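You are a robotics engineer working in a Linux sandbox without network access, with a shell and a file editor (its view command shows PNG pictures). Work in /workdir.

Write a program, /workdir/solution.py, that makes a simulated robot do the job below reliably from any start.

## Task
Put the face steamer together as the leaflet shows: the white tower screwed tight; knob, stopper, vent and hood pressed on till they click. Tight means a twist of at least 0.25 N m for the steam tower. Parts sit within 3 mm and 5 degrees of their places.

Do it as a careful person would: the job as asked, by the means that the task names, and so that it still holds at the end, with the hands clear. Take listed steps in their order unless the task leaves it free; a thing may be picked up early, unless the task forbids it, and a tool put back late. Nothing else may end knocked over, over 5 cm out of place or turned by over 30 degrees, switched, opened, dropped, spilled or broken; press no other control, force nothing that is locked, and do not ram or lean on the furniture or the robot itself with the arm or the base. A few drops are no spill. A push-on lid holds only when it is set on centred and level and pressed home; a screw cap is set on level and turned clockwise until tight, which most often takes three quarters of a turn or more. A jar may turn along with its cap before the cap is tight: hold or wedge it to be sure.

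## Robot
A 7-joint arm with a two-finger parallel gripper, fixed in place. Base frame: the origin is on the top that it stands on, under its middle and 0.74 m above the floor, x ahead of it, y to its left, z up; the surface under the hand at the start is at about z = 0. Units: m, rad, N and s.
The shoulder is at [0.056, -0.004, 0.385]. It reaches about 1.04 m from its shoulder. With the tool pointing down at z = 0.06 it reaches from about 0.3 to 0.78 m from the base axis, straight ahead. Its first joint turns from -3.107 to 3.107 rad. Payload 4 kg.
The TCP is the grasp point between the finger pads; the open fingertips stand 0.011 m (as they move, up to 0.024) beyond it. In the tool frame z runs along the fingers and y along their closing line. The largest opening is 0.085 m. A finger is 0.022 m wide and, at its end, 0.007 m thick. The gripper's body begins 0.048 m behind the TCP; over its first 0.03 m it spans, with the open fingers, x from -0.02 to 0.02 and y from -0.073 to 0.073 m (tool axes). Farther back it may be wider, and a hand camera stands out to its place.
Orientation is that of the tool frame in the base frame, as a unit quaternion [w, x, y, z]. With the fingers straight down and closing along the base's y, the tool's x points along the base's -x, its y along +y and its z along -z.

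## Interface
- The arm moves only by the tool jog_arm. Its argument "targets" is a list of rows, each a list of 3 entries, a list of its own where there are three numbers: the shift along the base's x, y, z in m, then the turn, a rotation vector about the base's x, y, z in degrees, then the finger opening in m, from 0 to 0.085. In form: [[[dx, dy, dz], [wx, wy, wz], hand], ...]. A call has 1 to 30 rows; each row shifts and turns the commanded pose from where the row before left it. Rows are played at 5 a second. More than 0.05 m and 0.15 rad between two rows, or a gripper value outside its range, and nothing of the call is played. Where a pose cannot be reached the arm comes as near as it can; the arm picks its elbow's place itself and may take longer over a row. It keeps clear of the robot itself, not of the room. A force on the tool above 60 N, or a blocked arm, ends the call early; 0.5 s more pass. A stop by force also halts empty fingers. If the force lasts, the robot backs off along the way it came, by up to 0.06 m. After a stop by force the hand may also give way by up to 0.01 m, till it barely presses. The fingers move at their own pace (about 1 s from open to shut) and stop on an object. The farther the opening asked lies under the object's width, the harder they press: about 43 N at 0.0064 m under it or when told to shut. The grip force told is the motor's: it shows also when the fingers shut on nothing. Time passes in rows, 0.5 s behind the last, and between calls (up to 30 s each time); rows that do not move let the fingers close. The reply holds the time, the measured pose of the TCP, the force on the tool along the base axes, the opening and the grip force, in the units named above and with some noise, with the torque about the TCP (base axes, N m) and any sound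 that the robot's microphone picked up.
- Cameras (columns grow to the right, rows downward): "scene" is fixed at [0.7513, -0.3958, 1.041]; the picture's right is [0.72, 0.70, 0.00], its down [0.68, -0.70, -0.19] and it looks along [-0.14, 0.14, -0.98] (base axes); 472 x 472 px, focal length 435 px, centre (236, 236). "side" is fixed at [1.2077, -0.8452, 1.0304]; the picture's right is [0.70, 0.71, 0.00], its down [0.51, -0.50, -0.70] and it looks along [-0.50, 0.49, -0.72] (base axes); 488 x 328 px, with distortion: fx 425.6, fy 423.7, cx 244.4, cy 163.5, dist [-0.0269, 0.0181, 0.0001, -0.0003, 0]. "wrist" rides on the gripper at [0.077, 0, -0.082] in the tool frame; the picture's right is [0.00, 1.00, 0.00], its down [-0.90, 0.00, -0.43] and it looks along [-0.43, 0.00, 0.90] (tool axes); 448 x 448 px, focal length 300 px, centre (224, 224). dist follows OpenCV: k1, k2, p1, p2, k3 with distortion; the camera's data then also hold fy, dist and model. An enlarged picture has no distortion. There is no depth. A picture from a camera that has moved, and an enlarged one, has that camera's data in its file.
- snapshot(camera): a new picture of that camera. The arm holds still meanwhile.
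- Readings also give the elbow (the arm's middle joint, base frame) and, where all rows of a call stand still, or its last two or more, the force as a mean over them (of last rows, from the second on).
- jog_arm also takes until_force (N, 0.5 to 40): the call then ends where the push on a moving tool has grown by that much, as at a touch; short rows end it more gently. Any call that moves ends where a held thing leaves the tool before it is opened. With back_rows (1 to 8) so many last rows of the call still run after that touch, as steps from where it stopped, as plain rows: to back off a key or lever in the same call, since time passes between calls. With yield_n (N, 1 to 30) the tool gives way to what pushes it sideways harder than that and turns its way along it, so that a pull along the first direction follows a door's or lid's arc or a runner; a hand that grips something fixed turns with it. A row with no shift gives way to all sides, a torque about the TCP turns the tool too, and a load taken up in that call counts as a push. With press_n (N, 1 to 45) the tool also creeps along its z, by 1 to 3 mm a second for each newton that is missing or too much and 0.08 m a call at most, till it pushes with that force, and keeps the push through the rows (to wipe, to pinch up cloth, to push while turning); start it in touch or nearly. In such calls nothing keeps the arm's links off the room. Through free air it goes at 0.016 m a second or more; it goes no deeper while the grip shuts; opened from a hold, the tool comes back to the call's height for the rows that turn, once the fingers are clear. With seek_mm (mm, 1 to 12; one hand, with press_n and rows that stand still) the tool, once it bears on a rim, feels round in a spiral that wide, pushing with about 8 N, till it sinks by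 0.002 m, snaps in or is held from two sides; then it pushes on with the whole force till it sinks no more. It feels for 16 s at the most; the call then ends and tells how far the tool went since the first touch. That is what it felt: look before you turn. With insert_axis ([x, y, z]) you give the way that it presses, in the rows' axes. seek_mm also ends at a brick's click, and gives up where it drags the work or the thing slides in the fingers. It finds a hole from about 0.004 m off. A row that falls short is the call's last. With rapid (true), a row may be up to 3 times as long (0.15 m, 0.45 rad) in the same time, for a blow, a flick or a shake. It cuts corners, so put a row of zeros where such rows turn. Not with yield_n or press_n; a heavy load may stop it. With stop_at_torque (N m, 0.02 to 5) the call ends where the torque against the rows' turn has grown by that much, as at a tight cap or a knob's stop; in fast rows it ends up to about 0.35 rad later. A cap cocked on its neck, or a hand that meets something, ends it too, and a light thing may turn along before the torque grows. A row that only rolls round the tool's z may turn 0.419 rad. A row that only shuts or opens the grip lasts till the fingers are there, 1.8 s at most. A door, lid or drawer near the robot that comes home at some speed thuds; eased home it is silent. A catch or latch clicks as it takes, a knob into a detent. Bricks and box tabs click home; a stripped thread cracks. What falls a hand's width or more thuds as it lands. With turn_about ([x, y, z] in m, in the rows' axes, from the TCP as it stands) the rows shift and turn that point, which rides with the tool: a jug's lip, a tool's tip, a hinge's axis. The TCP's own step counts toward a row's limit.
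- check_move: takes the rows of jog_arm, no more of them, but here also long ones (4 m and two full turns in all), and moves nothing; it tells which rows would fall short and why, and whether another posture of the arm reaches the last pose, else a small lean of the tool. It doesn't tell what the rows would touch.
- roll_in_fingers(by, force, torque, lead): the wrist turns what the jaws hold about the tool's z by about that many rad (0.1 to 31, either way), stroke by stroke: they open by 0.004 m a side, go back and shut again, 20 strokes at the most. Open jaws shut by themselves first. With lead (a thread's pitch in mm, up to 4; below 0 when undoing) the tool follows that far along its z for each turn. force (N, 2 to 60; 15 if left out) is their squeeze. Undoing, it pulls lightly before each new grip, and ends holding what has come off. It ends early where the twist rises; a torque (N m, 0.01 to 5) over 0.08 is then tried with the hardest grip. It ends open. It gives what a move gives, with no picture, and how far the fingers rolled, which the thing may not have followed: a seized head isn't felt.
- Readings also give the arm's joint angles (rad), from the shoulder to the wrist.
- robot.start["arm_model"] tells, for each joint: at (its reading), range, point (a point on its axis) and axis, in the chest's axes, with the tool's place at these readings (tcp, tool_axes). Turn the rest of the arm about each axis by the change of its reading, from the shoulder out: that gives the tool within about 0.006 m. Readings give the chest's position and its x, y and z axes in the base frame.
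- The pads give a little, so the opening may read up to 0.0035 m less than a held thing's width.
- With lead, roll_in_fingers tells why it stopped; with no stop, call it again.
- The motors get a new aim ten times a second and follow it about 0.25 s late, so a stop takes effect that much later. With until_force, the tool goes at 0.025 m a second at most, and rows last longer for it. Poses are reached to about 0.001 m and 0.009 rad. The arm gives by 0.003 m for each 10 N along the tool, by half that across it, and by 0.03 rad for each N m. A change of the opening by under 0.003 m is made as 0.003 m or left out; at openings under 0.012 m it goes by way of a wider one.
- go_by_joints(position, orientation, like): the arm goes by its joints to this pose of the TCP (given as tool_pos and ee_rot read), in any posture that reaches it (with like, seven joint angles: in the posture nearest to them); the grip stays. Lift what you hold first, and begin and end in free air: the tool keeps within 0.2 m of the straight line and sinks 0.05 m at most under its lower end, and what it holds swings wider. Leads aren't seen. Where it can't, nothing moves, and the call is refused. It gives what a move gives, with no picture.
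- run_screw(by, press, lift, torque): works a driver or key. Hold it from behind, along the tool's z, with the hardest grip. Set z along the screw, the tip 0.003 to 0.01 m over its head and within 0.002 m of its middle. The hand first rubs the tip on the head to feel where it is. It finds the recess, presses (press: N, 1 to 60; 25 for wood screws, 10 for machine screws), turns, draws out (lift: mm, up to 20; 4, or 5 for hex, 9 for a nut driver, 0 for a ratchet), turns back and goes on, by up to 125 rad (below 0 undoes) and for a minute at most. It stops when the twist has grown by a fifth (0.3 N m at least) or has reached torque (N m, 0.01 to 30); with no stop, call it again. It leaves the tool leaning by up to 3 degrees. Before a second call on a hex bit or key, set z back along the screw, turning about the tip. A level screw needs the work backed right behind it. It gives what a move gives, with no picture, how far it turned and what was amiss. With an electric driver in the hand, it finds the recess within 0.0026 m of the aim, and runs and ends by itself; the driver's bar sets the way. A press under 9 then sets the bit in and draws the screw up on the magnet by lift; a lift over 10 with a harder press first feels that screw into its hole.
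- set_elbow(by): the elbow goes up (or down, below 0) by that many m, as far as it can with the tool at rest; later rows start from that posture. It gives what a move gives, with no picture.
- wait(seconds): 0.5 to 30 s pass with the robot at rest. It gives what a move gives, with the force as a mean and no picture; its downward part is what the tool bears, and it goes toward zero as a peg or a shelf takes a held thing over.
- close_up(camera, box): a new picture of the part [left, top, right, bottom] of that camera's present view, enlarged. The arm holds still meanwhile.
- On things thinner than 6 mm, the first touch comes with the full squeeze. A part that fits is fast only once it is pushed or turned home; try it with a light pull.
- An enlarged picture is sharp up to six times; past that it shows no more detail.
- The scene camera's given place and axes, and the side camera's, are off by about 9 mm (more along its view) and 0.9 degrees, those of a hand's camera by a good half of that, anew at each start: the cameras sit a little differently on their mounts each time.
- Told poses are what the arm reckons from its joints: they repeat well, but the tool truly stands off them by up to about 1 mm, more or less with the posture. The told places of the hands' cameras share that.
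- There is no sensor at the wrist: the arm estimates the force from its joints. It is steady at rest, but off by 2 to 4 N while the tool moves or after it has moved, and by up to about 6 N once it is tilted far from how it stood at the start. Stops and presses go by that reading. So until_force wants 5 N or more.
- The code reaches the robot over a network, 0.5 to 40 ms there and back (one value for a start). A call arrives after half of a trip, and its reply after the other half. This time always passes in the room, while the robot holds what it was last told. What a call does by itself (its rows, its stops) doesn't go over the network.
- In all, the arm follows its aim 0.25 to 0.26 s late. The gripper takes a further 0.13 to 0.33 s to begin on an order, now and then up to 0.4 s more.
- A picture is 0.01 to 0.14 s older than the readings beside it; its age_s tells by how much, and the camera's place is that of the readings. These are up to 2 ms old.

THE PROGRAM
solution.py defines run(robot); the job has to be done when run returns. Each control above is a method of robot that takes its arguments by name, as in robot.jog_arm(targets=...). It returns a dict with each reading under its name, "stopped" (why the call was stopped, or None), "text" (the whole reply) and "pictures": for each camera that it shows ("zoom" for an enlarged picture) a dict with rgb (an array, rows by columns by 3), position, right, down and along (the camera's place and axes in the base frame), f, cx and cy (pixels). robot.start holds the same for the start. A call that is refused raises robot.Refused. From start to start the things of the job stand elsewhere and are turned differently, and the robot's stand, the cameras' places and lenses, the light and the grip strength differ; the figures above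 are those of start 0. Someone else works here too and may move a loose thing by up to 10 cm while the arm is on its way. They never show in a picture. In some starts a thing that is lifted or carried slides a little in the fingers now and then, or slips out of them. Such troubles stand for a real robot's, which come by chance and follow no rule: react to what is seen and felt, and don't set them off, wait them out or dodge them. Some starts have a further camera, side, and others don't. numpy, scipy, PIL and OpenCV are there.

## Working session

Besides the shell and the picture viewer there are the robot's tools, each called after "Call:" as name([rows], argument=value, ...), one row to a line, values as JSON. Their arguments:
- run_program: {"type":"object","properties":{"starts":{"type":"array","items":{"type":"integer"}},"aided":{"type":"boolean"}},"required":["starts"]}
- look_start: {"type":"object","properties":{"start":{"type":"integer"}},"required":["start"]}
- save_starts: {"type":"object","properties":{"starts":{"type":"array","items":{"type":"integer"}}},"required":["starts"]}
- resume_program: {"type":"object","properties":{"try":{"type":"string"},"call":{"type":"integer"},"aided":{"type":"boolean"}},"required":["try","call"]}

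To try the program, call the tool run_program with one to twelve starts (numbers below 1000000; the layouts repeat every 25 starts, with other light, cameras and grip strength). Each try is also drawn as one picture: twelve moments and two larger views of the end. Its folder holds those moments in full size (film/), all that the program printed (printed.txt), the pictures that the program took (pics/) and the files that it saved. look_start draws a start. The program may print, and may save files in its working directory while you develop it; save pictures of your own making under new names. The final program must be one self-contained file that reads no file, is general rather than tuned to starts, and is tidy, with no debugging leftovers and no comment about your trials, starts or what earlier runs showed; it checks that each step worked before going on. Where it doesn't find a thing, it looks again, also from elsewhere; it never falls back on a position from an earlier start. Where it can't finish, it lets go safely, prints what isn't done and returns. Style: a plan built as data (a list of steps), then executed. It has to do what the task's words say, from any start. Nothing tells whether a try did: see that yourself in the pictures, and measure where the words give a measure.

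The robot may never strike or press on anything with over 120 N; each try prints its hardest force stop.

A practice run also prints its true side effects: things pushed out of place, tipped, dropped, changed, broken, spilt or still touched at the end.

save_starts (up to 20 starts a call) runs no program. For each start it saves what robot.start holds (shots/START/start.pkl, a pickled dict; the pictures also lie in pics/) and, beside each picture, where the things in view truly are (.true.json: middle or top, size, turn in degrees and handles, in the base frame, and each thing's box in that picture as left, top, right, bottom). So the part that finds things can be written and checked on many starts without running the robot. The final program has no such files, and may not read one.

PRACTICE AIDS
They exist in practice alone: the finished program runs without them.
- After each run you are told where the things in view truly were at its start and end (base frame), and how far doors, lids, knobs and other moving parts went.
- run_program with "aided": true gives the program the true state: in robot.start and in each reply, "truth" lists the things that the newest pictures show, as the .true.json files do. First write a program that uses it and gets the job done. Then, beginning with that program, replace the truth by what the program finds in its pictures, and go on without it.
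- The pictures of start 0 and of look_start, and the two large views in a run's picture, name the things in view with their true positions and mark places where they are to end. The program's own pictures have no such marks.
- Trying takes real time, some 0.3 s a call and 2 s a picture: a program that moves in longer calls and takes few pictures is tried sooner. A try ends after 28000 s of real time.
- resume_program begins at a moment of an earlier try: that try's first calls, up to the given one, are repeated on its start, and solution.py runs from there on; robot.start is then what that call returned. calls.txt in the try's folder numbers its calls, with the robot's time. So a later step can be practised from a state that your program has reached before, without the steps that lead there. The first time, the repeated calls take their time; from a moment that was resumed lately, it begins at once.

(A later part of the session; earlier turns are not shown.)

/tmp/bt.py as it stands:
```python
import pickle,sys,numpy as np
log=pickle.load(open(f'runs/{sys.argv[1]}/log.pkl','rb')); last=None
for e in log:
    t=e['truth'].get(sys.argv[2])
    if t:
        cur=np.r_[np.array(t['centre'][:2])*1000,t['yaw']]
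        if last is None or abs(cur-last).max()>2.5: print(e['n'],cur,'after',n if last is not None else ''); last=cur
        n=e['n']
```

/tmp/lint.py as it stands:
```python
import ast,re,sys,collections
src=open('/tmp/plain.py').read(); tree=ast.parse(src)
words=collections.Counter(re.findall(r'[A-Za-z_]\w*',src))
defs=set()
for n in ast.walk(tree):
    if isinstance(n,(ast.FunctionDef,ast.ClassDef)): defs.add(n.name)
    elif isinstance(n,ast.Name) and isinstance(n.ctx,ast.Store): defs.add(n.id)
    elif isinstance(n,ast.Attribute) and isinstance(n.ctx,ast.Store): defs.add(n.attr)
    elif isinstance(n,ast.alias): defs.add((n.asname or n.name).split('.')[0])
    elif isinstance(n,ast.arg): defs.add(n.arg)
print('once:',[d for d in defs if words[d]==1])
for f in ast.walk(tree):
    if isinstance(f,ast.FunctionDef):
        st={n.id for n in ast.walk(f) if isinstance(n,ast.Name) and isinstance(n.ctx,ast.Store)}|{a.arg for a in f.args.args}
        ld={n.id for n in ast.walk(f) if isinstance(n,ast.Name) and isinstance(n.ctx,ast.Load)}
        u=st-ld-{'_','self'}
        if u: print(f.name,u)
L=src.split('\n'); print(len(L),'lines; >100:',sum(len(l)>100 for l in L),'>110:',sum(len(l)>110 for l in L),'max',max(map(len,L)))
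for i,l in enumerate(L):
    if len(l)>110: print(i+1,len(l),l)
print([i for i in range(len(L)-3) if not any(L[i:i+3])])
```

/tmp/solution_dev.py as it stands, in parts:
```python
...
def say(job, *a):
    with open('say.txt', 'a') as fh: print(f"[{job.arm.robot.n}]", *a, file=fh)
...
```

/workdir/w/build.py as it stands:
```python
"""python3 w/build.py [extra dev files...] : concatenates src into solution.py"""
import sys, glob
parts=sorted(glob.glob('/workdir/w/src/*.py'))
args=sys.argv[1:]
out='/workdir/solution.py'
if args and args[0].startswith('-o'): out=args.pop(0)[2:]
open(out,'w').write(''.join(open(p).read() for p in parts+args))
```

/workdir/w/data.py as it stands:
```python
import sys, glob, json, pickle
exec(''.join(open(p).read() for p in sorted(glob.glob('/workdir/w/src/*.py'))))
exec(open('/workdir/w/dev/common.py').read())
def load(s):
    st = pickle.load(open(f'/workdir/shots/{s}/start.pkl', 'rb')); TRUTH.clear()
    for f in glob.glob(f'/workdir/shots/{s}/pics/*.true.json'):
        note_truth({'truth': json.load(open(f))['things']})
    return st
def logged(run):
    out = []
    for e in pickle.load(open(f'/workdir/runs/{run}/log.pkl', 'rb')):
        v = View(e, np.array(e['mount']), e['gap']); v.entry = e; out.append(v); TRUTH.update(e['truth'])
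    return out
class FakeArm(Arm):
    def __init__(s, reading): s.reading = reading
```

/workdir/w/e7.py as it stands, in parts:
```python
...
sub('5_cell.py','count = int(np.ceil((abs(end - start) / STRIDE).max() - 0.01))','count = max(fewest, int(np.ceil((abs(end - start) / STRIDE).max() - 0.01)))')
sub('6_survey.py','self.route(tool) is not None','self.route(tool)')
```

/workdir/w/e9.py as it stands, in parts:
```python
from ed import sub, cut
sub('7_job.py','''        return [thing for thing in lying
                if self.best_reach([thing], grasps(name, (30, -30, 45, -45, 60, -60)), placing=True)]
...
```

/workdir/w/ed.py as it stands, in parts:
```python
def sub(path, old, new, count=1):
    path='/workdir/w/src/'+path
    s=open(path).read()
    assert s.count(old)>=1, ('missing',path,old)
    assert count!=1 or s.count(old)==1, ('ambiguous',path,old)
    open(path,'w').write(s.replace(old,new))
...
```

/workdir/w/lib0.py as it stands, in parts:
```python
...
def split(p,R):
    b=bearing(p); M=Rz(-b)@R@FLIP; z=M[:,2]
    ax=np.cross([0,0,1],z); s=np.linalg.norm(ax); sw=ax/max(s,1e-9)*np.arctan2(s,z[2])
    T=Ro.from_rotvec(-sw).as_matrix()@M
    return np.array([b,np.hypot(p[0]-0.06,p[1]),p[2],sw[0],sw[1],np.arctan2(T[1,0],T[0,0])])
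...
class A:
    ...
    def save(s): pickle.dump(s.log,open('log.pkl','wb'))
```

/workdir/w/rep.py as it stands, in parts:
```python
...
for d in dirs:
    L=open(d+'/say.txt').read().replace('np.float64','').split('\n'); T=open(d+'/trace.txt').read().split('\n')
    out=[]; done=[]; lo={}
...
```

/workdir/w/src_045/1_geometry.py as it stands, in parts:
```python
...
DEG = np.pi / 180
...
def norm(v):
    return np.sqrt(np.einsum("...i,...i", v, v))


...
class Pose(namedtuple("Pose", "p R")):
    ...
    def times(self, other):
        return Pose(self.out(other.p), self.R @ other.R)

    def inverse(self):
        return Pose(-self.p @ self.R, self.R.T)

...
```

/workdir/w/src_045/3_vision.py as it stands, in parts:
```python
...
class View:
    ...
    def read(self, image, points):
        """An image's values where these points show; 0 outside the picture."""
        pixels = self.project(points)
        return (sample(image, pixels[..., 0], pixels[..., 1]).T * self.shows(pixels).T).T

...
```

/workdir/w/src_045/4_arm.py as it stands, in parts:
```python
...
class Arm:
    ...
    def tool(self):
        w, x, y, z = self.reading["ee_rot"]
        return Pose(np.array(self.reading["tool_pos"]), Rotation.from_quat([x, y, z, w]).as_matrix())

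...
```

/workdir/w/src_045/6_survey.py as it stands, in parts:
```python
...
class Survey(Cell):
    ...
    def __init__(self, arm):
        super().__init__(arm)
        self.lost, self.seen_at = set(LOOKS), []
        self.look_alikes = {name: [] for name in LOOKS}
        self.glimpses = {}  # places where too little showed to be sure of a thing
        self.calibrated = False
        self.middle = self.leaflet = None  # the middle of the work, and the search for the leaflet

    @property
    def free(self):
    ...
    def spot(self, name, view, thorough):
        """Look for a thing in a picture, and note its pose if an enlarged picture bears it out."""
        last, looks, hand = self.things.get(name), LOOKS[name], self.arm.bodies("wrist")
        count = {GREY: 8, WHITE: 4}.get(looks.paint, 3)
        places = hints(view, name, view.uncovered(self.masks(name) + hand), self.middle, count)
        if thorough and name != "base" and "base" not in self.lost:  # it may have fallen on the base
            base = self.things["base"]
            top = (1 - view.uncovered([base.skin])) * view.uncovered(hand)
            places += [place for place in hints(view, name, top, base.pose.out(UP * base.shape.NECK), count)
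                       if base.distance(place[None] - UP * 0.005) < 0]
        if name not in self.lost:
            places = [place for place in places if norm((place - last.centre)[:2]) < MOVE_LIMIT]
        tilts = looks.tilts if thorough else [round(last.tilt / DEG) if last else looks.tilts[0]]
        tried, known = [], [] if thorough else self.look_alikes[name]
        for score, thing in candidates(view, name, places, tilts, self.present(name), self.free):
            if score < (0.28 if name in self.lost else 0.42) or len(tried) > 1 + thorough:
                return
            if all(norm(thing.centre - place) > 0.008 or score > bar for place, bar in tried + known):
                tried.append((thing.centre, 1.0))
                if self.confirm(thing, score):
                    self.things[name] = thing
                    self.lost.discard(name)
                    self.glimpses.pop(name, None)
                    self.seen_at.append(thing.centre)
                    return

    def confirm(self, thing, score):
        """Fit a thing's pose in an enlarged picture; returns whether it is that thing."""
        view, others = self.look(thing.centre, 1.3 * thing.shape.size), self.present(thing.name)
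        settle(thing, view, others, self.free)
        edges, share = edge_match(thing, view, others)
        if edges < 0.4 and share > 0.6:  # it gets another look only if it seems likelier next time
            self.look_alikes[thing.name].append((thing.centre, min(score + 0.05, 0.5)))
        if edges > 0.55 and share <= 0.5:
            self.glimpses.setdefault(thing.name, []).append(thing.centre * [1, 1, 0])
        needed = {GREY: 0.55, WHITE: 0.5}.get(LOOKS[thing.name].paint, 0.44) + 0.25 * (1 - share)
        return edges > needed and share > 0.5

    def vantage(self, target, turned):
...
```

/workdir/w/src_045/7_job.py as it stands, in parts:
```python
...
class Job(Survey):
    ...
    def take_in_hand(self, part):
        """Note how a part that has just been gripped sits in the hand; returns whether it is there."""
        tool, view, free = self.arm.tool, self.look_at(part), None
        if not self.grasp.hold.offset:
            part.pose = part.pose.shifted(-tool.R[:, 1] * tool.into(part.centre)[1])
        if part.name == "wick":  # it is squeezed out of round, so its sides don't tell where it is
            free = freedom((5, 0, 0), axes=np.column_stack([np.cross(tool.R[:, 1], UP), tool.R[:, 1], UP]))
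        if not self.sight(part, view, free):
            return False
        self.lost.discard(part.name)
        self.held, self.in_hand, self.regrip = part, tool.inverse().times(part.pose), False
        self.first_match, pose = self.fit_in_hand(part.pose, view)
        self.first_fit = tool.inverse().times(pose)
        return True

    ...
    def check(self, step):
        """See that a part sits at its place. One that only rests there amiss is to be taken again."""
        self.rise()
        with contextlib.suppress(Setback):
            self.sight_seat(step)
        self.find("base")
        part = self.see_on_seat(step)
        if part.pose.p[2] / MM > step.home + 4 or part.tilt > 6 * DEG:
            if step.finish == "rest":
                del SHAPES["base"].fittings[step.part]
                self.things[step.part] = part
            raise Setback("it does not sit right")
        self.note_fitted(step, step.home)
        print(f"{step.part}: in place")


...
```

```bash
cd /workdir; f(){ sed 's/np.float64//g' runs/045_start$1/say.txt | awk -v a=$2 -v b=$3 '{n=$1; gsub(/[\[\]]/,"",n); if (n+0>=a && n+0<=b) print}' | cut -c1-${4:-130}; }; f 53 290 400; echo; python3 /tmp/bt.py 045_start53 base | tail -8 | cut -c1-150; echo; f 55 74 74 200;  echo; f 63 548 790 | grep -v "visit\|confirm stopper False" ; f 63 548 790 | grep -c visit
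```

```text
[291] seat [0.68 0.71] err[-1  0] tilt0/0
[292] on seat tower [0.62 0.3 ] z 64.6 tilt 0.1 true [0.066, 0.14] 0
[299] twist 24 False [-0.13, -0.24, 0.02] 113.9
[303] seat [0.59 0.74] err[-1  0] tilt0/0
[311] twist 24 False [-0.08, -0.19, -0.13] 113.4
[315] seat [0.57 0.75] err[-1  0] tilt0/0
[324] twist 24 False [0.07, -0.03, -0.01] 114.6
[328] seat [0.53 0.75] err[-1  0] tilt0/0
[336] twist 24 False [0.11, 0.45, -0.06] 113.2
[340] seat [0.54 0.75] err[-1  0] tilt0/0
[347] twist 24 False [0.21, -0.45, -0.09] 112.6
[351] BACK OFF the base is no longer where it was
[352] visit [ 0.13 -0.51  0.  ] True ['base']
[356] confirm base False [0.36 0.85] err[-55   4] tilt0/0
[357] confirm base False [0.38 0.85] err[-59   9] tilt0/0
[358] confirm base False [0.34 0.82] err[-66  34] tilt0/0
[359] visit [-0.14 -0.78 -0.  ] True ['base']
[364] visit [ 0.02 -0.46 -0.  ] True ['base']
[369] confirm base False [0.42 0.66] err[-3 68] tilt0/0
[370] confirm base False [0.41 0.74] err[10 54] tilt0/0
[371] confirm cup False [0.33 0.68] err[ -37 -106    0] tilt0/0
[371] visit [ 0.21 -0.45  0.  ] True ['base']
[375] confirm base True [0.64 0.79] err[-2  1] tilt0/0
[379] seat [0.61 0.68] err[-2  0] tilt0/0
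[380] on seat tower [0.88 0.15] z 58.9 tilt 0.1 true [0.06, 0.134] 0
[392] twist 24 True [0.07, 0.01, 0.83] 113.1
[397] seat [0.71 0.55] err[-2 -1] tilt0/0
[398] on seat tower [0.63 0.51] z 58.9 tilt 0.1 true [0.06, 0.134] 0
[398] DONE tower 569.9 cpu 76
[398] PICK cup cost 0.63 lean 0 tool 0 [ 0.212 -0.302  0.046] [ 0.   0.  45.8] 0.058

1 [ 187. -478.  -50.] after 
84 [ 134. -513.  -49.] after 82
351 [ 132. -515.  -46.] after 340

[74] confirm cup True [0.7 1. ] err[-1  0  0] tilt0/0
[74] surveyed 107.6 cpu 35 [('base', 'err[ 0 -1] tilt0/0'), ('leaflet', 'err[10  6] tilt0/0'), ('hood', 'err[0 0 0] tilt0/0'), ('stopper', 'err[-1  1  0] tilt0/0'), ('tank', 'err[-1  1  0] tilt0/0'), 
[74] PICK knob cost 1.40 lean 18 tool 18 [0.844 0.16  0.029] [-4.2  0.  28.9] 0.0436

[553] sight stopper [0.8 1. ] err[0 0 0] tilt0/0 gap 0.0475 0.0
[555] sight stopper [0.79 1.  ] err[0 0 0] tilt0/0 gap 0.0475 0.0
[559] sight stopper [0.61 0.71] err[1 1 0] tilt0/0 gap 0.0284 40.2
[559] in hand stopper [-0.3 -0.6 33.8] [-0.7  0.   0.9]
[562] BACK OFF the arm did not get where it should (the held thing left the tool; the commanded pose is now the measured one)
[734] track fails vent [0.37 0.33] err[1 1 0] tilt0/0
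[735] confirm stopper True [0.56 1.  ] err[-247  231    0] tilt64/46
[736] PICK stopper cost 3.26 lean 60 tool 4 [0.326 0.065 0.036] [-16.7   0.   26.1] 0.048
[745] track fails stopper [0.05 1.  ] err[-247  231    0] tilt64/46
[749] sight stopper [0.04 1.  ] err[-246  233    0] tilt64/46 gap 0.0488 0.0
[749] BACK OFF it is no longer where it was
[767] confirm stopper True [0.61 1.  ] err[-1  0  0] tilt64/46
[768] PICK stopper cost 1.66 lean 60 tool 4 [ 0.586 -0.161  0.031] [-11.5   0.   26.1] 0.048
[773] sight stopper [0.64 1.  ] err[-1  0  0] tilt64/46 gap 0.0488 0.1
[775] sight stopper [0.69 1.  ] err[-2  0  0] tilt64/46 gap 0.0488 0.1
[780] sight stopper [0.61 0.79] err[-2 -1  0] tilt64/46 gap 0.0287 32.8
[780] in hand stopper [-17.2   0.9  23.7] [ 0.9 -0.   1. ]
[786] hold stopper [0.55 0.8 ] 0.61 slid [0. 0. 0.] [0. 0. 0.] err[ 0 -1 -1] tilt0/19 foot 166.9 [0.163, 0.193] 0.0287 32.6
29
```

```bash
cd /workdir; f(){ sed 's/np.float64//g' runs/045_start$1/say.txt | awk -v a=$2 -v b=$3 '{n=$1; gsub(/[\[\]]/,"",n); if (n+0>=a && n+0<=b) print}' | cut -c1-${4:-130}; }; f 63 562 768 90 | sed 's/ True \[.stopper.\]//; s/confirm stopper/c/' | tr '\n' ';' | cut -c1-5000; echo; python3 /tmp/bt.py 045_start63 stopper | tail -5; ls runs/045_start63/pics | awk -F_ '$1+0>=560 && $1+0<=572' | head -20; ls runs/045_start63 | head; ls runs/045_start63/pics | wc -l
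```

```text
[562] BACK OFF the arm did not get where it should (the held thing left the tool; the comm;[563] visit [ 0.57 -0.16  0.  ];[567] c False [0.55 1.  ] err[-1  0  0] tilt64/46;[568] c False [0.26 0.59] err[-380 -206    1] tilt90/46;[569] c False [0.25 1.  ] err[-383 -183    0] tilt64/46;[570] visit [ 0.49 -0.16 -0.  ];[574] c False [0.29 0.63] err[-464 -181    0] tilt64/46;[575] c False [0.18 1.  ] err[-463 -166    0] tilt64/46;[576] c False [0.22 0.8 ] err[-486 -166    1] tilt90/46;[576] visit [ 0.52 -0.45 -0.  ];[580] c False [0.28 0.72] err[-467 -303    0] tilt64/46;[581] c False [0.28 0.81] err[-491 -282    0] tilt64/46;[582] c False [0.18 0.78] err[-481 -296    1] tilt90/46;[582] visit [ 0.94 -0.28 -0.  ];[587] visit [ 0.72 -0.16  0.  ];[592] c False [0.39 1.  ] err[146 175   0] tilt64/46;[593] c False [0.32 1.  ] err[169 175   0] tilt64/46;[594] c False [0.13 0.58] err[-121 -176    0] tilt64/46;[594] visit [ 0.42 -0.36  0.  ];[598] c False [0.18 1.  ] err[-580 -192    0] tilt64/46;[599] c False [0.28 0.66] err[-571 -208    0] tilt64/46;[599] visit [ 0.72 -0.36  0.  ];[603] c False [0.2  0.64] err[-140 -305    1] tilt90/46;[603] visit [ 0.32 -0.16  0.  ];[608] c False [0.36 0.63] err[-629 -109    0] tilt64/46;[609] c False [0.33 0.76] err[-634 -103    1] tilt90/46;[610] c False [0.28 1.  ] err[-630  -94    1] tilt90/46;[610] visit [0.42 0.04 0.  ];[616] c False [0.49 1.  ] err[-108  162    1] tilt90/46;[617] c False [0.41 1.  ] err[  4 169   1] tilt90/46;[617] visit [0.32 0.04 0.  ];[621] c False [0.3 1. ] err[-595    2    0] tilt64/46;[622] c False [0.38 1.  ] err[-111  161    1] tilt90/46;[622] visit [ 0.22 -0.16  0.  ];[627] c False [0.37 1.  ] err[-659  -26    1] tilt90/46;[627] visit [ 0.92 -0.06  0.  ];[633] c False [0.42 1.  ] err[480 -51   0] tilt64/46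;[634] c False [0.35 0.68] err[359 -41   0] tilt64/46;[635] c False [0.42 0.67] err[162 -59   1] tilt90/46;[635] visit [ 0.62 -0.56  0.  ];[640] c False [0.65 0.57] err[ 143 -571    1] tilt90/46;[641] c False [0.46 0.79] err[ 132 -572    1] tilt90/46;[641] visit [ 0.22 -0.36  0.  ];[646] c False [0.47 1.  ] err[-630 -118    0] tilt64/46;[646] visit [0.22 0.04 0.  ];[651] c False [0.38 1.  ] err[-559  -17    1] tilt90/46;[652] c False [0.27 1.  ] err[-592  -24    1] tilt90/46;[652] visit [ 0.92 -0.46  0.  ];[659] c False [0.41 1.  ] err[ 260 -478    1] tilt90/46;[660] c False [0.19 0.65] err[ 120 -381    1] tilt90/46;[661] c False [0.21 0.81] err[ 124 -369    1] tilt90/46;[661] visit [ 0.32 -0.56  0.  ];[666] c False [0.25 0.44] err[-103  -53    1] tilt90/46;[667] c False [0.17 0.92] err[-114  -76    1] tilt90/46;[667] visit [ 0.02 -0.16  0.  ];[673] c False [0.39 1.  ] err[-675  -35    0] tilt64/46;[674] c False [0.31 1.  ] err[-636 -115   -4] tilt0/46;[675] c False [0.31 1.  ] err[-639 -108    0] tilt64/46;[675] visit [ 0.82 -0.66  0.  ];[681] visit [ 0.02 -0.36  0.  ];[687] c False [0.4 1. ] err[-638 -117    0] tilt64/46;[688] c False [0.29 0.8 ] err[-260   12    0] tilt64/46;[688] visit [ 0.52 -0.76  0.  ];[694] c False [0.52 1.  ] err[ 113 -515    1] tilt90/46;[695] c False [0.47 1.  ] err[  48 -679    1] tilt90/46;[695] visit [ 0.12 -0.56  0.  ];[700] c False [0.22 0.55] err[-197 -114    0] tilt64/46;[701] c False [0.2  0.74] err[-210 -123    0] tilt64/46;[702] c False [0.45 0.52] err[-313 -565    1] tilt90/46;[702] visit [ 1.02 -0.56  0.  ];[708] c False [0.55 1.  ] err[ 356 -456    0] tilt64/46;[709] c False [0.38 1.  ] err[ 288 -500    1] tilt90/46;[710] c False [0.31 1.  ] err[ 337 -461    0] tilt64/46;[710] visit [ 0.32 -0.76  0.  ];[715] c False [0.52 1.  ] err[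 -77 -667    1] tilt90/46;[716] c False [0.43 1.  ] err[ -87 -666    1] tilt90/46;[717] c False [0.37 1.  ] err[-122 -725    0] tilt64/46;[717] visit [ 0.72 -0.86  0.  ];[722] c False [0.43 0.77] err[ 208 -497    1] tilt90/46;[723] c False [0.43 1.  ] err[ 159 -720    1] tilt90/46;[723] visit [ 0.57 -0.16  0.  ];[729] c False [0.54 1.  ] err[ 1 -2  0] tilt64/46;[730] c False [0.17 0.53] err[ 198 -374    1] tilt90/46;[731] visit [ 0.45 -0.03 -0.  ];[734] track fails vent [0.37 0.33] err[1 1 0] tilt0/0;[735] c True [0.56 1.  ] err[-247  231    0] tilt64/46;[736] PICK stopper cost 3.26 lean 60 tool 4 [0.326 0.065 0.036] [-16.7   0.   26.1] 0.048;[745] track fails stopper [0.05 1.  ] err[-247  231    0] tilt64/46;[746] c False [0.39 1.  ] err[-71 175   0] tilt64/46;[747] c False [0.43 1.  ] err[-123  166    0] tilt64/46;[749] sight stopper [0.04 1.  ] err[-246  233    0] tilt64/46 gap 0.0488 0.0;[749] BACK OFF it is no longer where it was;[750] visit [0.33 0.07 0.  ];[759] c False [0.48 1.  ] err[-178  385    1] tilt90/46;[760] c False [0.49 1.  ] err[-177  379    1] tilt90/46;[761] c False [0.36 1.  ] err[-110  161    1] tilt90/46;[762] visit [ 0.58 -0.15 -0.  ];[767] c True [0.61 1.  ] err[-1  0  0] tilt64/46;[768] PICK stopper cost 1.66 lean 60 tool 4 [ 0.586 -0.161  0.031] [-11.5   0.   26.1] 0.0;

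1 [ 699. -115.  135.] after 
566 [ 577. -160.  108.] after 559
786 [ 710. -114.  152.] after 782
795 [ 713. -111.  153.] after 786
808 [ 434. -177.  118.] after 803
560_zoom.json
560_zoom.png
571_wrist.json
571_wrist.png
0012_confirm_base.jpg
0044_confirm_hood.jpg
0050_confirm_tank.jpg
0051_confirm_tower.jpg
0052_confirm_filter.jpg
0053_confirm_filter.jpg
0054_confirm_cup.jpg
0055_confirm_stopper.jpg
0060_confirm_vent.jpg
0061_confirm_wick.jpg
650
```

```bash
cd /workdir/runs/045_start63; python3 -c "
from PIL import Image
fs=['0567_confirm_stopper.jpg','0735_confirm_stopper.jpg','0767_confirm_stopper.jpg','0640_confirm_stopper.jpg']
ims=[Image.open(f).convert('RGB') for f in fs]; print([i.size for i in ims])
ims=[i.resize((i.width*300//i.height,300)) for i in ims]
W=Image.new('RGB',(sum(i.width for i in ims),300)); x=0
for i in ims: W.paste(i,(x,0)); x+=i.width
W.save('/tmp/m.png')"
```

```text
[(896, 896), (896, 896), (896, 896), (896, 896)]
```

View /tmp/m.png

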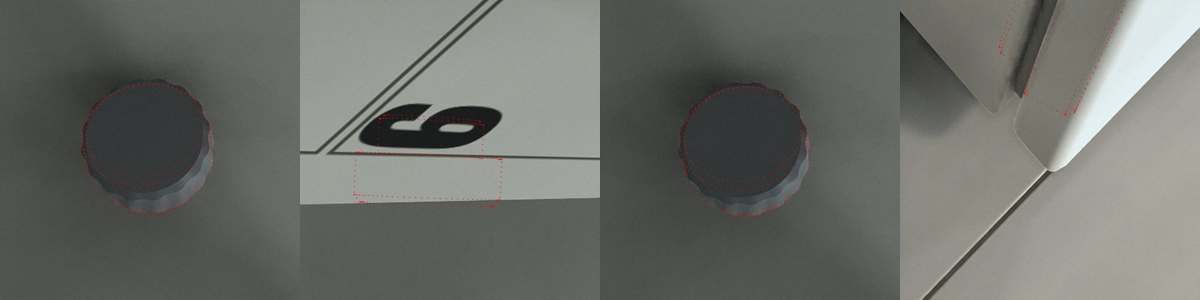

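```bash
cd /workdir; cat > /tmp/marg.py <<'E'
import glob,re,collections,numpy as np
nums=lambda t:[float(x) for x in re.findall(r'-?\d+\.?\d*',t)]
D=collections.defaultdict(list)
for f in glob.glob('runs/04[2-9]_start*/say.txt'):
    for l in open(f).read().replace('np.float64','').split('\n'):
        w=l.split()
        if len(w)<3: continue
        n=nums(l); e=re.search(r'err\[([^\]]*)\]',l); e=max(map(abs,nums(e.group(1)))) if e else 0
        if w[1]=='on' and 'true' in l and n[7] in (0,180):
            D['on match '+w[3]].append(n[1]); D['on tilt '+w[3]].append(-n[4]); D['on dz '+w[3]].append(-(n[3]-n[5]*1000))
        elif w[1]=='sight' and e<=5: D['sight '+w[2]].append(n[1])
        elif w[1]=='sight' : D['NOT sight'].append(-n[1])
        elif w[1]=='seat': D['seat'].append(n[1])
        elif w[1]=='hold': D['hold '+w[2]].append(n[1])
        elif w[1]=='confirm' and w[3]=='True' and e>12: D['falsepos'].append(-n[1])
for k in sorted(D): print(k,len(D[k]),np.sort(D[k])[:6].round(2),'med',np.median(D[k]).round(2))
E
python3 /tmp/marg.py
```

```text
NOT sight 7 [-0.1  -0.09 -0.06 -0.06 -0.04 -0.04] med -0.06
falsepos 3 [-0.56 -0.54 -0.54] med -0.54
hold cup 64 [0.34 0.35 0.37 0.42 0.42 0.42] med 0.56
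hold filter 64 [0.43 0.44 0.46 0.49 0.5  0.51] med 0.63
hold hood 67 [0.35 0.37 0.38 0.38 0.39 0.39] med 0.55
hold knob 64 [0.32 0.35 0.43 0.44 0.44 0.44] med 0.7
hold seal 64 [0.47 0.48 0.48 0.48 0.49 0.5 ] med 0.6
hold stopper 64 [0.29 0.37 0.39 0.4  0.41 0.41] med 0.58
hold tank 64 [0.41 0.42 0.43 0.44 0.44 0.45] med 0.54
hold tower 98 [0.38 0.41 0.42 0.43 0.44 0.44] med 0.57
hold vent 64 [0.42 0.43 0.43 0.45 0.46 0.46] med 0.55
hold wick 64 [0.3  0.31 0.31 0.32 0.32 0.32] med 0.39
on dz cup 31 [-0.4 -0.3 -0.1 -0.   0.1  0.2] med 0.6
on dz filter 30 [-0.9 -0.2 -0.   0.2  0.2  0.2] med 0.65
on dz hood 58 [-0.   0.1  0.2  0.2  0.2  0.2] med 0.5
on dz knob 64 [-0.7 -0.5 -0.5 -0.4 -0.4 -0.4] med -0.1
on dz seal 48 [-0.1  0.3  0.4  0.4  0.4  0.4] med 0.75
on dz stopper 62 [-1.  -1.  -0.8 -0.7 -0.7 -0.7] med 0.2
on dz tank 31 [0.1 0.1 0.1 0.1 0.1 0.1] med 0.5
on dz tower 63 [0.5 0.6 0.6 0.7 0.7 0.7] med 1.2
on dz vent 63 [-1.8 -1.5 -1.5 -1.4 -1.4 -1.4] med -0.9
on dz wick 31 [-1.  -0.7 -0.4 -0.3 -0.3 -0.3] med 0.6
on match cup 31 [0.59 0.6  0.6  0.61 0.61 0.62] med 0.67
on match filter 30 [0.5  0.69 0.71 0.72 0.72 0.73] med 0.76
on match hood 58 [0.55 0.56 0.56 0.57 0.57 0.58] med 0.68
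on match knob 64 [0.68 0.69 0.76 0.77 0.79 0.8 ] med 0.86
on match seal 48 [0.   0.   0.65 0.66 0.66 0.67] med 0.74
on match stopper 62 [0.61 0.61 0.62 0.63 0.64 0.65] med 0.72
on match tank 31 [0.   0.55 0.55 0.59 0.61 0.61] med 0.66
on match tower 63 [0.   0.5  0.5  0.54 0.57 0.57] med 0.64
on match vent 63 [0.57 0.61 0.61 0.62 0.62 0.62] med 0.67
on match wick 31 [0.49 0.57 0.6  0.62 0.62 0.63] med 0.7
on tilt cup 31 [-4.6 -2.2 -1.6 -1.6 -1.5 -1.2] med -0.3
on tilt filter 30 [-0.9 -0.8 -0.6 -0.6 -0.6 -0.5] med -0.4
on tilt hood 58 [-0.6 -0.6 -0.5 -0.5 -0.5 -0.5] med -0.3
on tilt knob 64 [-1.6 -1.6 -1.5 -1.5 -1.5 -1.5] med -0.9
on tilt seal 48 [-0.9 -0.7 -0.6 -0.5 -0.5 -0.4] med -0.2
on tilt stopper 62 [-1.6 -1.5 -1.3 -1.3 -1.3 -1.3] med -0.7
on tilt tank 31 [-0.7 -0.7 -0.6 -0.6 -0.6 -0.5] med -0.4
on tilt tower 63 [-1.3 -1.3 -1.2 -1.2 -1.1 -1.1] med -0.2
on tilt vent 63 [-3.  -2.8 -2.5 -2.  -2.  -2. ] med -0.3
on tilt wick 31 [-5.1 -5.1 -4.8 -4.8 -4.8 -4.8] med -1.1
seat 1007 [0.46 0.47 0.5  0.51 0.52 0.53] med 0.71
sight cup 104 [0.23 0.29 0.3  0.32 0.32 0.34] med 0.71
sight filter 96 [0.14 0.14 0.15 0.24 0.61 0.62] med 0.73
sight hood 114 [0.24 0.25 0.27 0.38 0.38 0.43] med 0.7
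sight knob 96 [0.29 0.31 0.32 0.7  0.75 0.76] med 0.84
sight seal 98 [0.41 0.43 0.43 0.43 0.43 0.43] med 0.75
sight stopper 109 [0.19 0.25 0.39 0.39 0.5  0.54] med 0.7
sight tank 105 [0.32 0.37 0.4  0.53 0.56 0.59] med 0.67
sight tower 210 [0.21 0.25 0.29 0.3  0.31 0.32] med 0.63
sight vent 96 [0.2  0.25 0.26 0.33 0.5  0.52] med 0.64
sight wick 105 [0.36 0.37 0.4  0.43 0.43 0.43] med 0.82
```

```bash
cd /workdir/w; PYTHONPATH=. python3 - <<'E'
from ed import sub
sub('7_job.py','part.tilt > 6 * DEG','part.tilt > 8 * DEG')
sub('6_survey.py','''        self.middle = self.leaflet = None  # the middle of the work, and the search for the leaflet
''','''        self.middle = self.leaflet = None  # the middle of the work, and the search for the leaflet
        self.last_held = None
''')
sub('6_survey.py','''        return edges > needed and share > 0.5
''','''        last = self.things.get(thing.name)
        if last and last is self.last_held and norm((thing.centre - last.centre)[:2]) < 0.06:
            needed -= 0.07  # it is likely to lie where it left the hand
        return edges > needed and share > 0.5
''')
sub('6_survey.py','''        if name not in self.lost:
            places = [place''','''        if thorough and last:
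            places.append(last.centre * [1, 1, 0])
        if name not in self.lost:
            places = [place''')
sub('7_job.py','''        self.held, self.in_hand, self.regrip = part, tool.inverse().times(part.pose), False
''','''        self.held = self.last_held = part
        self.in_hand, self.regrip = tool.inverse().times(part.pose), False
''')
E
grep -n "class Pose" -A28 src/1_geometry.py | head -50; sed -n 1,30p src/1_geometry.py
```

```text
62:class Pose(namedtuple("Pose", "p R")):
63-    """A place and an orientation."""
64-
65-    def out(self, points):
66-        return points @ self.R.T + self.p
67-
68-    def into(self, points):
69-        return (points - self.p) @ self.R
70-
71-    def times(self, other):
72-        return Pose(self.out(other.p), self.R @ other.R)
73-
74-    def inverse(self):
75-        return Pose(-self.p @ self.R, self.R.T)
76-
77-    def shifted(self, shift):
78-        return Pose(self.p + shift, self.R)
79-
80-    def turned(self, vector, centre):
81-        R = turn(vector)
82-        return Pose(centre + R @ (self.p - centre), R @ self.R)
83-
84-
85-def sample(image, u, v):
86-    """The image's interpolated values at columns u and rows v."""
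87-    shape, count = u.shape + image.shape[2:], u.size
88-    if count == 0:
89-        return np.zeros(shape, np.float32)
90-    width = min(count, 4096)
"""Put the face steamer together as its leaflet shows.

The things are found by matching models of their shapes to the edges and colours in the pictures.
Grasps and paths are chosen against those models, and PLAN lists the leaflet's steps.
Lengths are in metres, except in the tables of shapes, which are in millimetres.
"""
import contextlib
import heapq
import itertools
import re
from collections import namedtuple
from functools import cached_property, lru_cache

import cv2
import numpy as np
from scipy.optimize import least_squares
from scipy.spatial.transform import Rotation

MM = 0.001
DEG = np.pi / 180
UP = np.array([0.0, 0.0, 1.0])


class Setback(Exception):
    """Something did not work as planned; the step may be tried again."""


# ------------------------------------------------------------------------------------- geometry

def norm(v):
```

```bash
cd /workdir; python3 w/build.py; python3 w/build.py -o/tmp/plain.py; cmp solution.py /tmp/plain.py && python3 /tmp/lint.py; grep -n -i "truth\|open(\|pickle\|debug\|trial\|todo" solution.py; grep -n "print(" solution.py; grep -n "#" solution.py | grep -v -- "-----" | cut -c1-170; OMP_NUM_THREADS=1 python3 w/kin.py 0 5; cp -r w/src w/src_046
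```

```text
once: ['run']
outline {'eye'}
add {'scores'}
rest {'step'}
2145 lines; >100: 78 >110: 0 max 110
[]
1659:                print(f"{step.part}: {setback}")
2131:        print(f"{step.part}: in place")
2142:        print(f"Stopped: {setback}. Not fitted: {', '.join(step.part for step in steps)}.")
257:    MARGIN = 0.005  # kept from its foot; more is kept higher up, where the wrist sweeps past
302:# How a part is held: its width between the pads, the band of heights that they may bear on, how far
303:# down the fingertips may go when it is to be fitted, the pads' distance from its axis, and by how
304:# much the jaws close under its width to hold it and open over its width to let it go.
318:# Further holds, by which a part that has fallen over can be turned.
351:# The postures tried for a pose: how far the elbow is swung to the right, which way the wrist bends.
354:# Lamps stand out from the wall: this high, this far, and at least this far along it from the robot.
356:STAND = (np.array([0.02, 0.033, 0.0]), np.array([0.108, 0.177, 0.103]))  # its middle and half size
357:MAST, MAST_RADIUS = np.array([-0.045, 0.165, 0.0]), 0.04  # it stands on the stand
363:FINGER_REACH = 0.047  # how far the fingers can go over a thing before it meets the palm
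693:# Redness and blueness of the paints, and the tilts (degrees) at which things rest, usual one first.
710:TOWER_BAND = 0.0164  # the tower is white above this height
1030:# A grasp is the tool's pose in a part's frame, with the jaws' gaps on the part and on the way to it.
1032:# A reach is the tool's pose on a part, how far the hand comes straight down to it, and where it
1033:# passes over everything on the table before that.
1035:# Ways round to a goal: at which radius, and how much of its lean the tool keeps meanwhile.
1037:STRIDE = np.array([0.7, 0.2, 0.15, 0.5, 0.5, 1.6])  # the most that one hop changes of each polar number
1120:        self.tuck = 0  # under the lamps, 1 or -1: the elbow is kept low, on the right or the left
1121:        self.dead_ends = []  # poses that the arm has failed to get to
1189:        # Where a joint is straight and the one beside it stands across, the arm loses a way to move.
1336:DRAWN_IN = (0.27, 0.285)  # a radius and height at which the arm can turn, whatever stands where
1339:MOVE_LIMIT = 0.13  # how far away a thing is looked for first when it has left its place
1370:        self.glimpses = {}  # places where too little showed to be sure of a thing
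1372:        self.middle = self.leaflet = None  # the middle of the work, and the search for the leaflet
1430:        if thorough and name != "base" and "base" not in self.lost:  # it may have fallen on the base
1458:        if edges < 0.4 and share > 0.6:  # it gets another look only if it seems likelier next time
1465:            needed -= 0.07  # it is likely to lie where it left the hand
1554:        for view, uncovered in shots:  # the scene camera's place is less sure than the hand's
1585:# A step of the leaflet: the part, its seat on the base, the height of its foot (mm) when the hand lets
1586:# go of it and when it is home, how it is made fast, and for a push the jaws' gap and the height on
1587:# the part (mm) at which the fingertips bear.
1601:TIGHT = 0.4  # N m; more than is asked for, since the arm only estimates it
1643:    grasp = first_fit = first_match = None  # how the held part was taken, and how it showed then
1644:    regrip = False  # whether it is to be set down and taken anew
1794:        if part.name == "wick":  # it is squeezed out of round, so its sides don't tell where it is
1844:        # A part that has slid up the fingers is let go just over the table.
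5 tuck 0.0 cal 6 calls 343 hops 78 157s lamp 169/165/26 sw -14..28 lim -0.18 cpu 7 towe90:1.8/30 tw24 
```

Call:
run_program(starts=[20,21,22,23,24])

```text
start 20: the program ran to its end; ended at 826 s after 595 calls; force stops 0; side effects: none; picture: runs/046_start20/film.png
truly, at the start (base frame, m): steamer base middle [0.576, 0.162, 0.036], turned -135.0 degrees; scale filter middle [0.71, 0.258, 0.029], turned -169.0 degrees; teal boiler seal middle [0.688, 0.36, 0.004], turned 88.0 degrees; aroma cup middle [0.59, 0.44, 0.015], turned 83.0 degrees; lemon scent wick middle [0.523, 0.421, 0.018], turned -35.0 degrees; blue water tank middle [0.396, 0.05, 0.046], turned -44.0 degrees; timer knob middle [0.564, 0.284, 0.008], turned 114.0 degrees; steam tower middle [0.398, 0.292, 0.027], turned 83.0 degrees; purple steam vent middle [0.3, 0.119, 0.018], turned -171.0 degrees; steam hood middle [0.429, -0.099, 0.033], turned -157.0 degrees; tank stopper middle [0.333, 0.003, 0.01], turned 63.0 degrees; steamer leaflet middle [0.613, -0.181, 0.133], turned -135.0 degrees
truly, at the end (base frame, m): steamer base middle [0.575, 0.163, 0.036], turned -134.0 degrees; scale filter middle [0.611, 0.187, 0.058], turned -168.0 degrees; teal boiler seal middle [0.611, 0.188, 0.056], turned 47.0 degrees; aroma cup middle [0.61, 0.188, 0.127], turned 54.0 degrees; lemon scent wick middle [0.609, 0.188, 0.134], turned -65.0 degrees; blue water tank middle [0.55, 0.119, 0.074], turned -43.0 degrees; timer knob middle [0.543, 0.183, 0.062], turned 159.0 degrees; steam tower middle [0.61, 0.188, 0.097], turned -170.0 degrees; purple steam vent middle [0.61, 0.188, 0.139], turned 174.0 degrees; steam hood middle [0.61, 0.188, 0.16], turned -124.0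 degrees; tank stopper middle [0.55, 0.119, 0.121], turned 88.0 degrees; steamer leaflet middle [0.613, -0.181, 0.133], turned -135.0 degrees
knob: in place
filter: in place
seal: in place
tower: in place
cup: in place
wick: in place
tank: in place
stopper: it is no longer where it was
stopper: in place
vent: in place
hood: in place

start 21: the program ran to its end; ended at 821 s after 619 calls; force stops 0; side effects: none; picture: runs/046_start21/film.png
truly, at the start (base frame, m): steamer base middle [0.536, 0.129, 0.036], turned 131.0 degrees; scale filter middle [0.343, 0.114, 0.029], turned 1.0 degrees; teal boiler seal middle [0.42, -0.068, 0.004], turned 0.0 degrees; aroma cup middle [0.355, 0.244, 0.015], turned -79.0 degrees; lemon scent wick middle [0.41, 0.089, 0.018], turned 77.0 degrees; blue water tank middle [0.766, 0.171, 0.046], turned -8.0 degrees; timer knob middle [0.838, 0.285, 0.008], turned 140.0 degrees; steam tower middle [0.191, 0.1, 0.027], turned 48.0 degrees; purple steam vent middle [0.435, 0.297, 0.018], turned 11.0 degrees; steam hood middle [0.636, 0.296, 0.033], turned -21.0 degrees; tank stopper middle [0.574, 0.399, 0.01], turned -119.0 degrees
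truly, at the end (base frame, m): steamer base middle [0.536, 0.129, 0.036], turned 130.0 degrees; scale filter middle [0.557, 0.092, 0.058], turned -14.0 degrees; teal boiler seal middle [0.558, 0.092, 0.056], turned 17.0 degrees; aroma cup middle [0.557, 0.091, 0.127], turned -108.0 degrees; lemon scent wick middle [0.556, 0.092, 0.134], turned 77.0 degrees; blue water tank middle [0.495, 0.16, 0.074], turned -23.0 degrees; timer knob middle [0.559, 0.159, 0.062], turned -176.0 degrees; steam tower middle [0.557, 0.092, 0.097], turned 172.0 degrees; purple steam vent middle [0.557, 0.092, 0.139], turned -19.0 degrees; steam hood middle [0.557, 0.092, 0.16], turned -33.0 degrees; tank stopper middle [0.495, 0.16, 0.121], turned -137.0 degrees
knob: in place
filter: in place
seal: in place
tower: in place
cup: in place
wick: in place
tank: in place
stopper: in place
vent: in place
hood: in place

start 22: the program ran to its end; ended at 784 s after 584 calls; force stops 0; side effects: none; picture: runs/046_start22/film.png
truly, at the start (base frame, m): steamer base middle [0.492, -0.216, 0.036], turned 107.0 degrees; scale filter middle [0.37, -0.428, 0.029], turned 152.0 degrees; teal boiler seal middle [0.306, -0.237, 0.004], turned -166.0 degrees; aroma cup middle [0.336, -0.336, 0.015], turned 55.0 degrees; lemon scent wick middle [0.15, -0.452, 0.018], turned 165.0 degrees; blue water tank middle [0.481, -0.066, 0.046], turned 97.0 degrees; timer knob middle [0.818, -0.11, 0.008], turned -33.0 degrees; steam tower middle [0.217, -0.126, 0.027], turned -73.0 degrees; purple steam vent middle [0.559, -0.471, 0.018], turned 94.0 degrees; steam hood middle [0.711, -0.139, 0.033], turned -2.0 degrees; tank stopper middle [0.625, -0.359, 0.01], turned 108.0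 degrees; steamer leaflet middle [0.604, 0.088, 0.133], turned -4.0 degrees
truly, at the end (base frame, m): steamer base middle [0.492, -0.217, 0.036], turned 106.0 degrees; scale filter middle [0.496, -0.259, 0.058], turned 166.0 degrees; teal boiler seal middle [0.496, -0.26, 0.056], turned -165.0 degrees; aroma cup middle [0.495, -0.26, 0.127], turned 68.0 degrees; lemon scent wick middle [0.496, -0.259, 0.134], turned -150.0 degrees; blue water tank middle [0.466, -0.173, 0.074], turned 67.0 degrees; timer knob middle [0.525, -0.199, 0.062], turned -50.0 degrees; steam tower middle [0.495, -0.26, 0.097], turned 126.0 degrees; purple steam vent middle [0.495, -0.26, 0.139], turned 94.0 degrees; steam hood middle [0.495, -0.26, 0.16], turned -18.0 degrees; tank stopper middle [0.466, -0.173, 0.121], turned 124.0 degrees; steamer leaflet middle [0.604, 0.088, 0.133], turned -4.0 degrees
knob: in place
filter: in place
seal: in place
tower: in place
cup: in place
wick: in place
tank: in place
stopper: in place
vent: in place
hood: in place

start 23: the program ran to its end; ended at 802 s after 607 calls; force stops 0; side effects: none; picture: runs/046_start23/film.png
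truly, at the start (base frame, m): steamer base middle [0.349, 0.292, 0.036], turned 5.0 degrees; scale filter middle [0.324, 0.179, 0.029], turned -139.0 degrees; teal boiler seal middle [0.164, 0.245, 0.004], turned 58.0 degrees; aroma cup middle [0.086, 0.261, 0.015], turned -177.0 degrees; lemon scent wick middle [0.134, 0.341, 0.018], turned 38.0 degrees; blue water tank middle [0.563, 0.26, 0.046], turned -25.0 degrees; timer knob middle [0.673, 0.211, 0.008], turned -9.0 degrees; steam tower middle [0.311, 0.453, 0.027], turned 149.0 degrees; purple steam vent middle [0.747, 0.359, 0.018], turned -82.0 degrees; steam hood middle [0.605, 0.386, 0.033], turned -85.0 degrees; tank stopper middle [0.649, 0.118, 0.01], turned -13.0 degrees
truly, at the end (base frame, m): steamer base middle [0.348, 0.292, 0.036], turned 6.0 degrees; scale filter middle [0.305, 0.296, 0.057], turned -121.0 degrees; teal boiler seal middle [0.306, 0.296, 0.056], turned 14.0 degrees; aroma cup middle [0.305, 0.296, 0.127], turned 153.0 degrees; lemon scent wick middle [0.306, 0.296, 0.134], turned 9.0 degrees; blue water tank middle [0.397, 0.31, 0.074], turned -9.0 degrees; timer knob middle [0.36, 0.256, 0.062], turned 22.0 degrees; steam tower middle [0.306, 0.296, 0.097], turned -172.0 degrees; purple steam vent middle [0.306, 0.296, 0.139], turned -67.0 degrees; steam hood middle [0.306, 0.296, 0.16], turned -71.0 degrees; tank stopper middle [0.397, 0.31, 0.121], turned 17.0 degrees
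knob: in place
filter: in place
seal: things have been moved
seal: in place
tower: in place
cup: in place
wick: in place
tank: in place
stopper: in place
vent: in place
hood: in place

start 24: the program ran to its end; ended at 954 s after 682 calls; force stops 0; side effects: none; picture: runs/046_start24/film.png
truly, at the start (base frame, m): steamer base middle [0.558, -0.306, 0.036], turned 151.0 degrees; scale filter middle [0.371, -0.091, 0.029], turned 49.0 degrees; teal boiler seal middle [0.354, 0.013, 0.004], turned -170.0 degrees; aroma cup middle [0.466, -0.113, 0.015], turned -41.0 degrees; lemon scent wick middle [0.295, -0.341, 0.018], turned 16.0 degrees; blue water tank middle [0.281, -0.237, 0.046], turned 8.0 degrees; timer knob middle [0.476, -0.05, 0.008], turned -97.0 degrees; steam tower middle [0.136, -0.421, 0.027], turned -79.0 degrees; purple steam vent middle [0.755, -0.364, 0.018], turned 86.0 degrees; steam hood middle [0.82, -0.195, 0.033], turned 65.0 degrees; tank stopper middle [0.614, -0.158, 0.01], turned 102.0 degrees; steamer leaflet middle [0.649, 0.08, 0.133], turned 1.0 degrees
truly, at the end (base frame, m): steamer base middle [0.559, -0.307, 0.036], turned 151.0 degrees; scale filter middle [0.593, -0.333, 0.058], turned 34.0 degrees; teal boiler seal middle [0.593, -0.334, 0.056], turned 175.0 degrees; aroma cup middle [0.592, -0.333, 0.127], turned -59.0 degrees; lemon scent wick middle [0.592, -0.333, 0.134], turned 32.0 degrees; blue water tank middle [0.51, -0.293, 0.074], turned 24.0 degrees; timer knob middle [0.57, -0.27, 0.062], turned -37.0 degrees; steam tower middle [0.592, -0.334, 0.097], turned 127.0 degrees; purple steam vent middle [0.592, -0.334, 0.139], turned 86.0 degrees; steam hood middle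 [0.592, -0.334, 0.16], turned 52.0 degrees; tank stopper middle [0.51, -0.293, 0.121], turned 86.0 degrees
knob: in place
filter: it stands 27 mm too high
filter: it stands 25 mm too high
filter: it stands 21 mm too high
filter: it stands 20 mm too high
filter: in place
seal: in place
tower: in place
cup: in place
wick: in place
tank: in place
stopper: in place
vent: in place
hood: in place
```

```bash
cd /workdir/runs/046_start24; ls; sed -n 1,3p calls.txt | cut -c1-300; awk 'NR>=120 && NR<=270' calls.txt | grep -n "press_n\|until_force" | cut -c1-220 | head -60
```

```text
calls.txt
film
film.png
pics
printed.txt
solution.py
1 0.0 s snapshot
2 2.7 s jog_arm
3 3.4 s jog_arm
```

View /workdir/runs/046_start24/film.png

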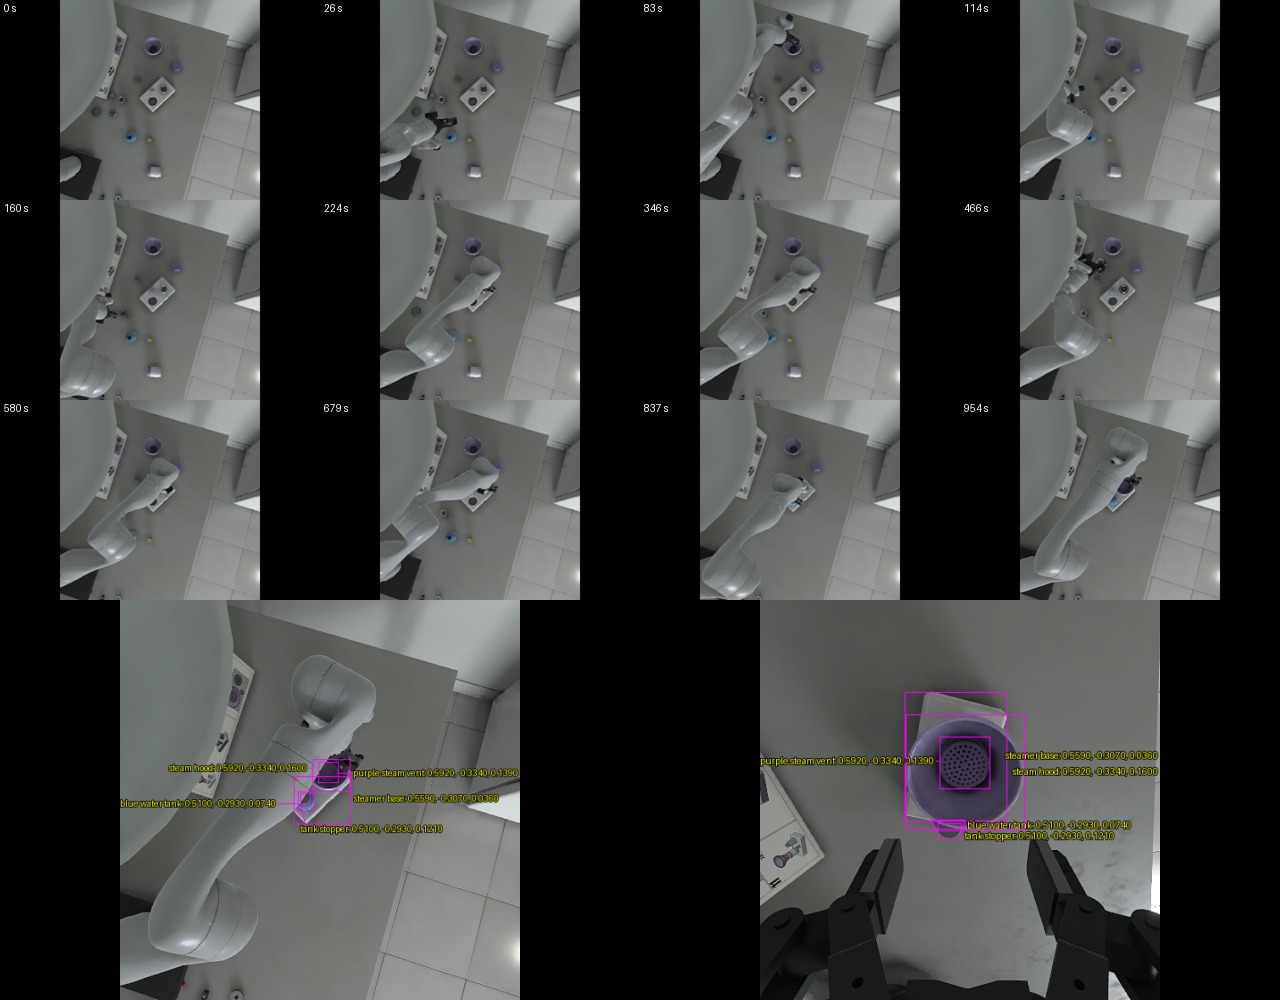

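```bash
cd /workdir; cp solution.py w/plain_046.py; python3 w/build.py w/dev/common.py w/dev/watch.py
```

```text
(no output)
```

Call:
run_program(starts=[24], aided=true)

```text
start 24: the program ran to its end; ended at 994 s after 747 calls; force stops 0; side effects: none; picture: runs/047_start24/film.png
truly, at the start (base frame, m): steamer base middle [0.558, -0.306, 0.036], turned 151.0 degrees; scale filter middle [0.371, -0.091, 0.029], turned 49.0 degrees; teal boiler seal middle [0.354, 0.013, 0.004], turned -170.0 degrees; aroma cup middle [0.466, -0.113, 0.015], turned -41.0 degrees; lemon scent wick middle [0.295, -0.341, 0.018], turned 16.0 degrees; blue water tank middle [0.281, -0.237, 0.046], turned 8.0 degrees; timer knob middle [0.476, -0.05, 0.008], turned -97.0 degrees; steam tower middle [0.136, -0.421, 0.027], turned -79.0 degrees; purple steam vent middle [0.755, -0.364, 0.018], turned 86.0 degrees; steam hood middle [0.82, -0.195, 0.033], turned 65.0 degrees; tank stopper middle [0.614, -0.158, 0.01], turned 102.0 degrees; steamer leaflet middle [0.649, 0.08, 0.133], turned 1.0 degrees
truly, at the end (base frame, m): steamer base middle [0.559, -0.307, 0.036], turned 151.0 degrees; scale filter middle [0.593, -0.334, 0.058], turned 34.0 degrees; teal boiler seal middle [0.593, -0.335, 0.056], turned 177.0 degrees; aroma cup middle [0.592, -0.335, 0.127], turned -57.0 degrees; lemon scent wick middle [0.592, -0.334, 0.134], turned 31.0 degrees; blue water tank middle [0.51, -0.294, 0.074], turned 24.0 degrees; timer knob middle [0.57, -0.271, 0.062], turned -37.0 degrees; steam tower middle [0.592, -0.334, 0.097], turned 127.0 degrees; purple steam vent middle [0.592, -0.334, 0.139], turned 86.0 degrees; steam hood middle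 [0.592, -0.334, 0.16], turned 51.0 degrees; tank stopper middle [0.51, -0.294, 0.121], turned 87.0 degrees
knob: in place
filter: it stands 27 mm too high
filter: it stands 25 mm too high
filter: it stands 21 mm too high
filter: it stands 20 mm too high
filter: it stands 21 mm too high
filter: it stands 21 mm too high
filter: it stands 20 mm too high
filter: it stands 20 mm too high
filter: it stands 20 mm too high
filter: in place
seal: in place
tower: in place
cup: in place
wick: in place
tank: in place
stopper: in place
vent: in place
hood: in place
```

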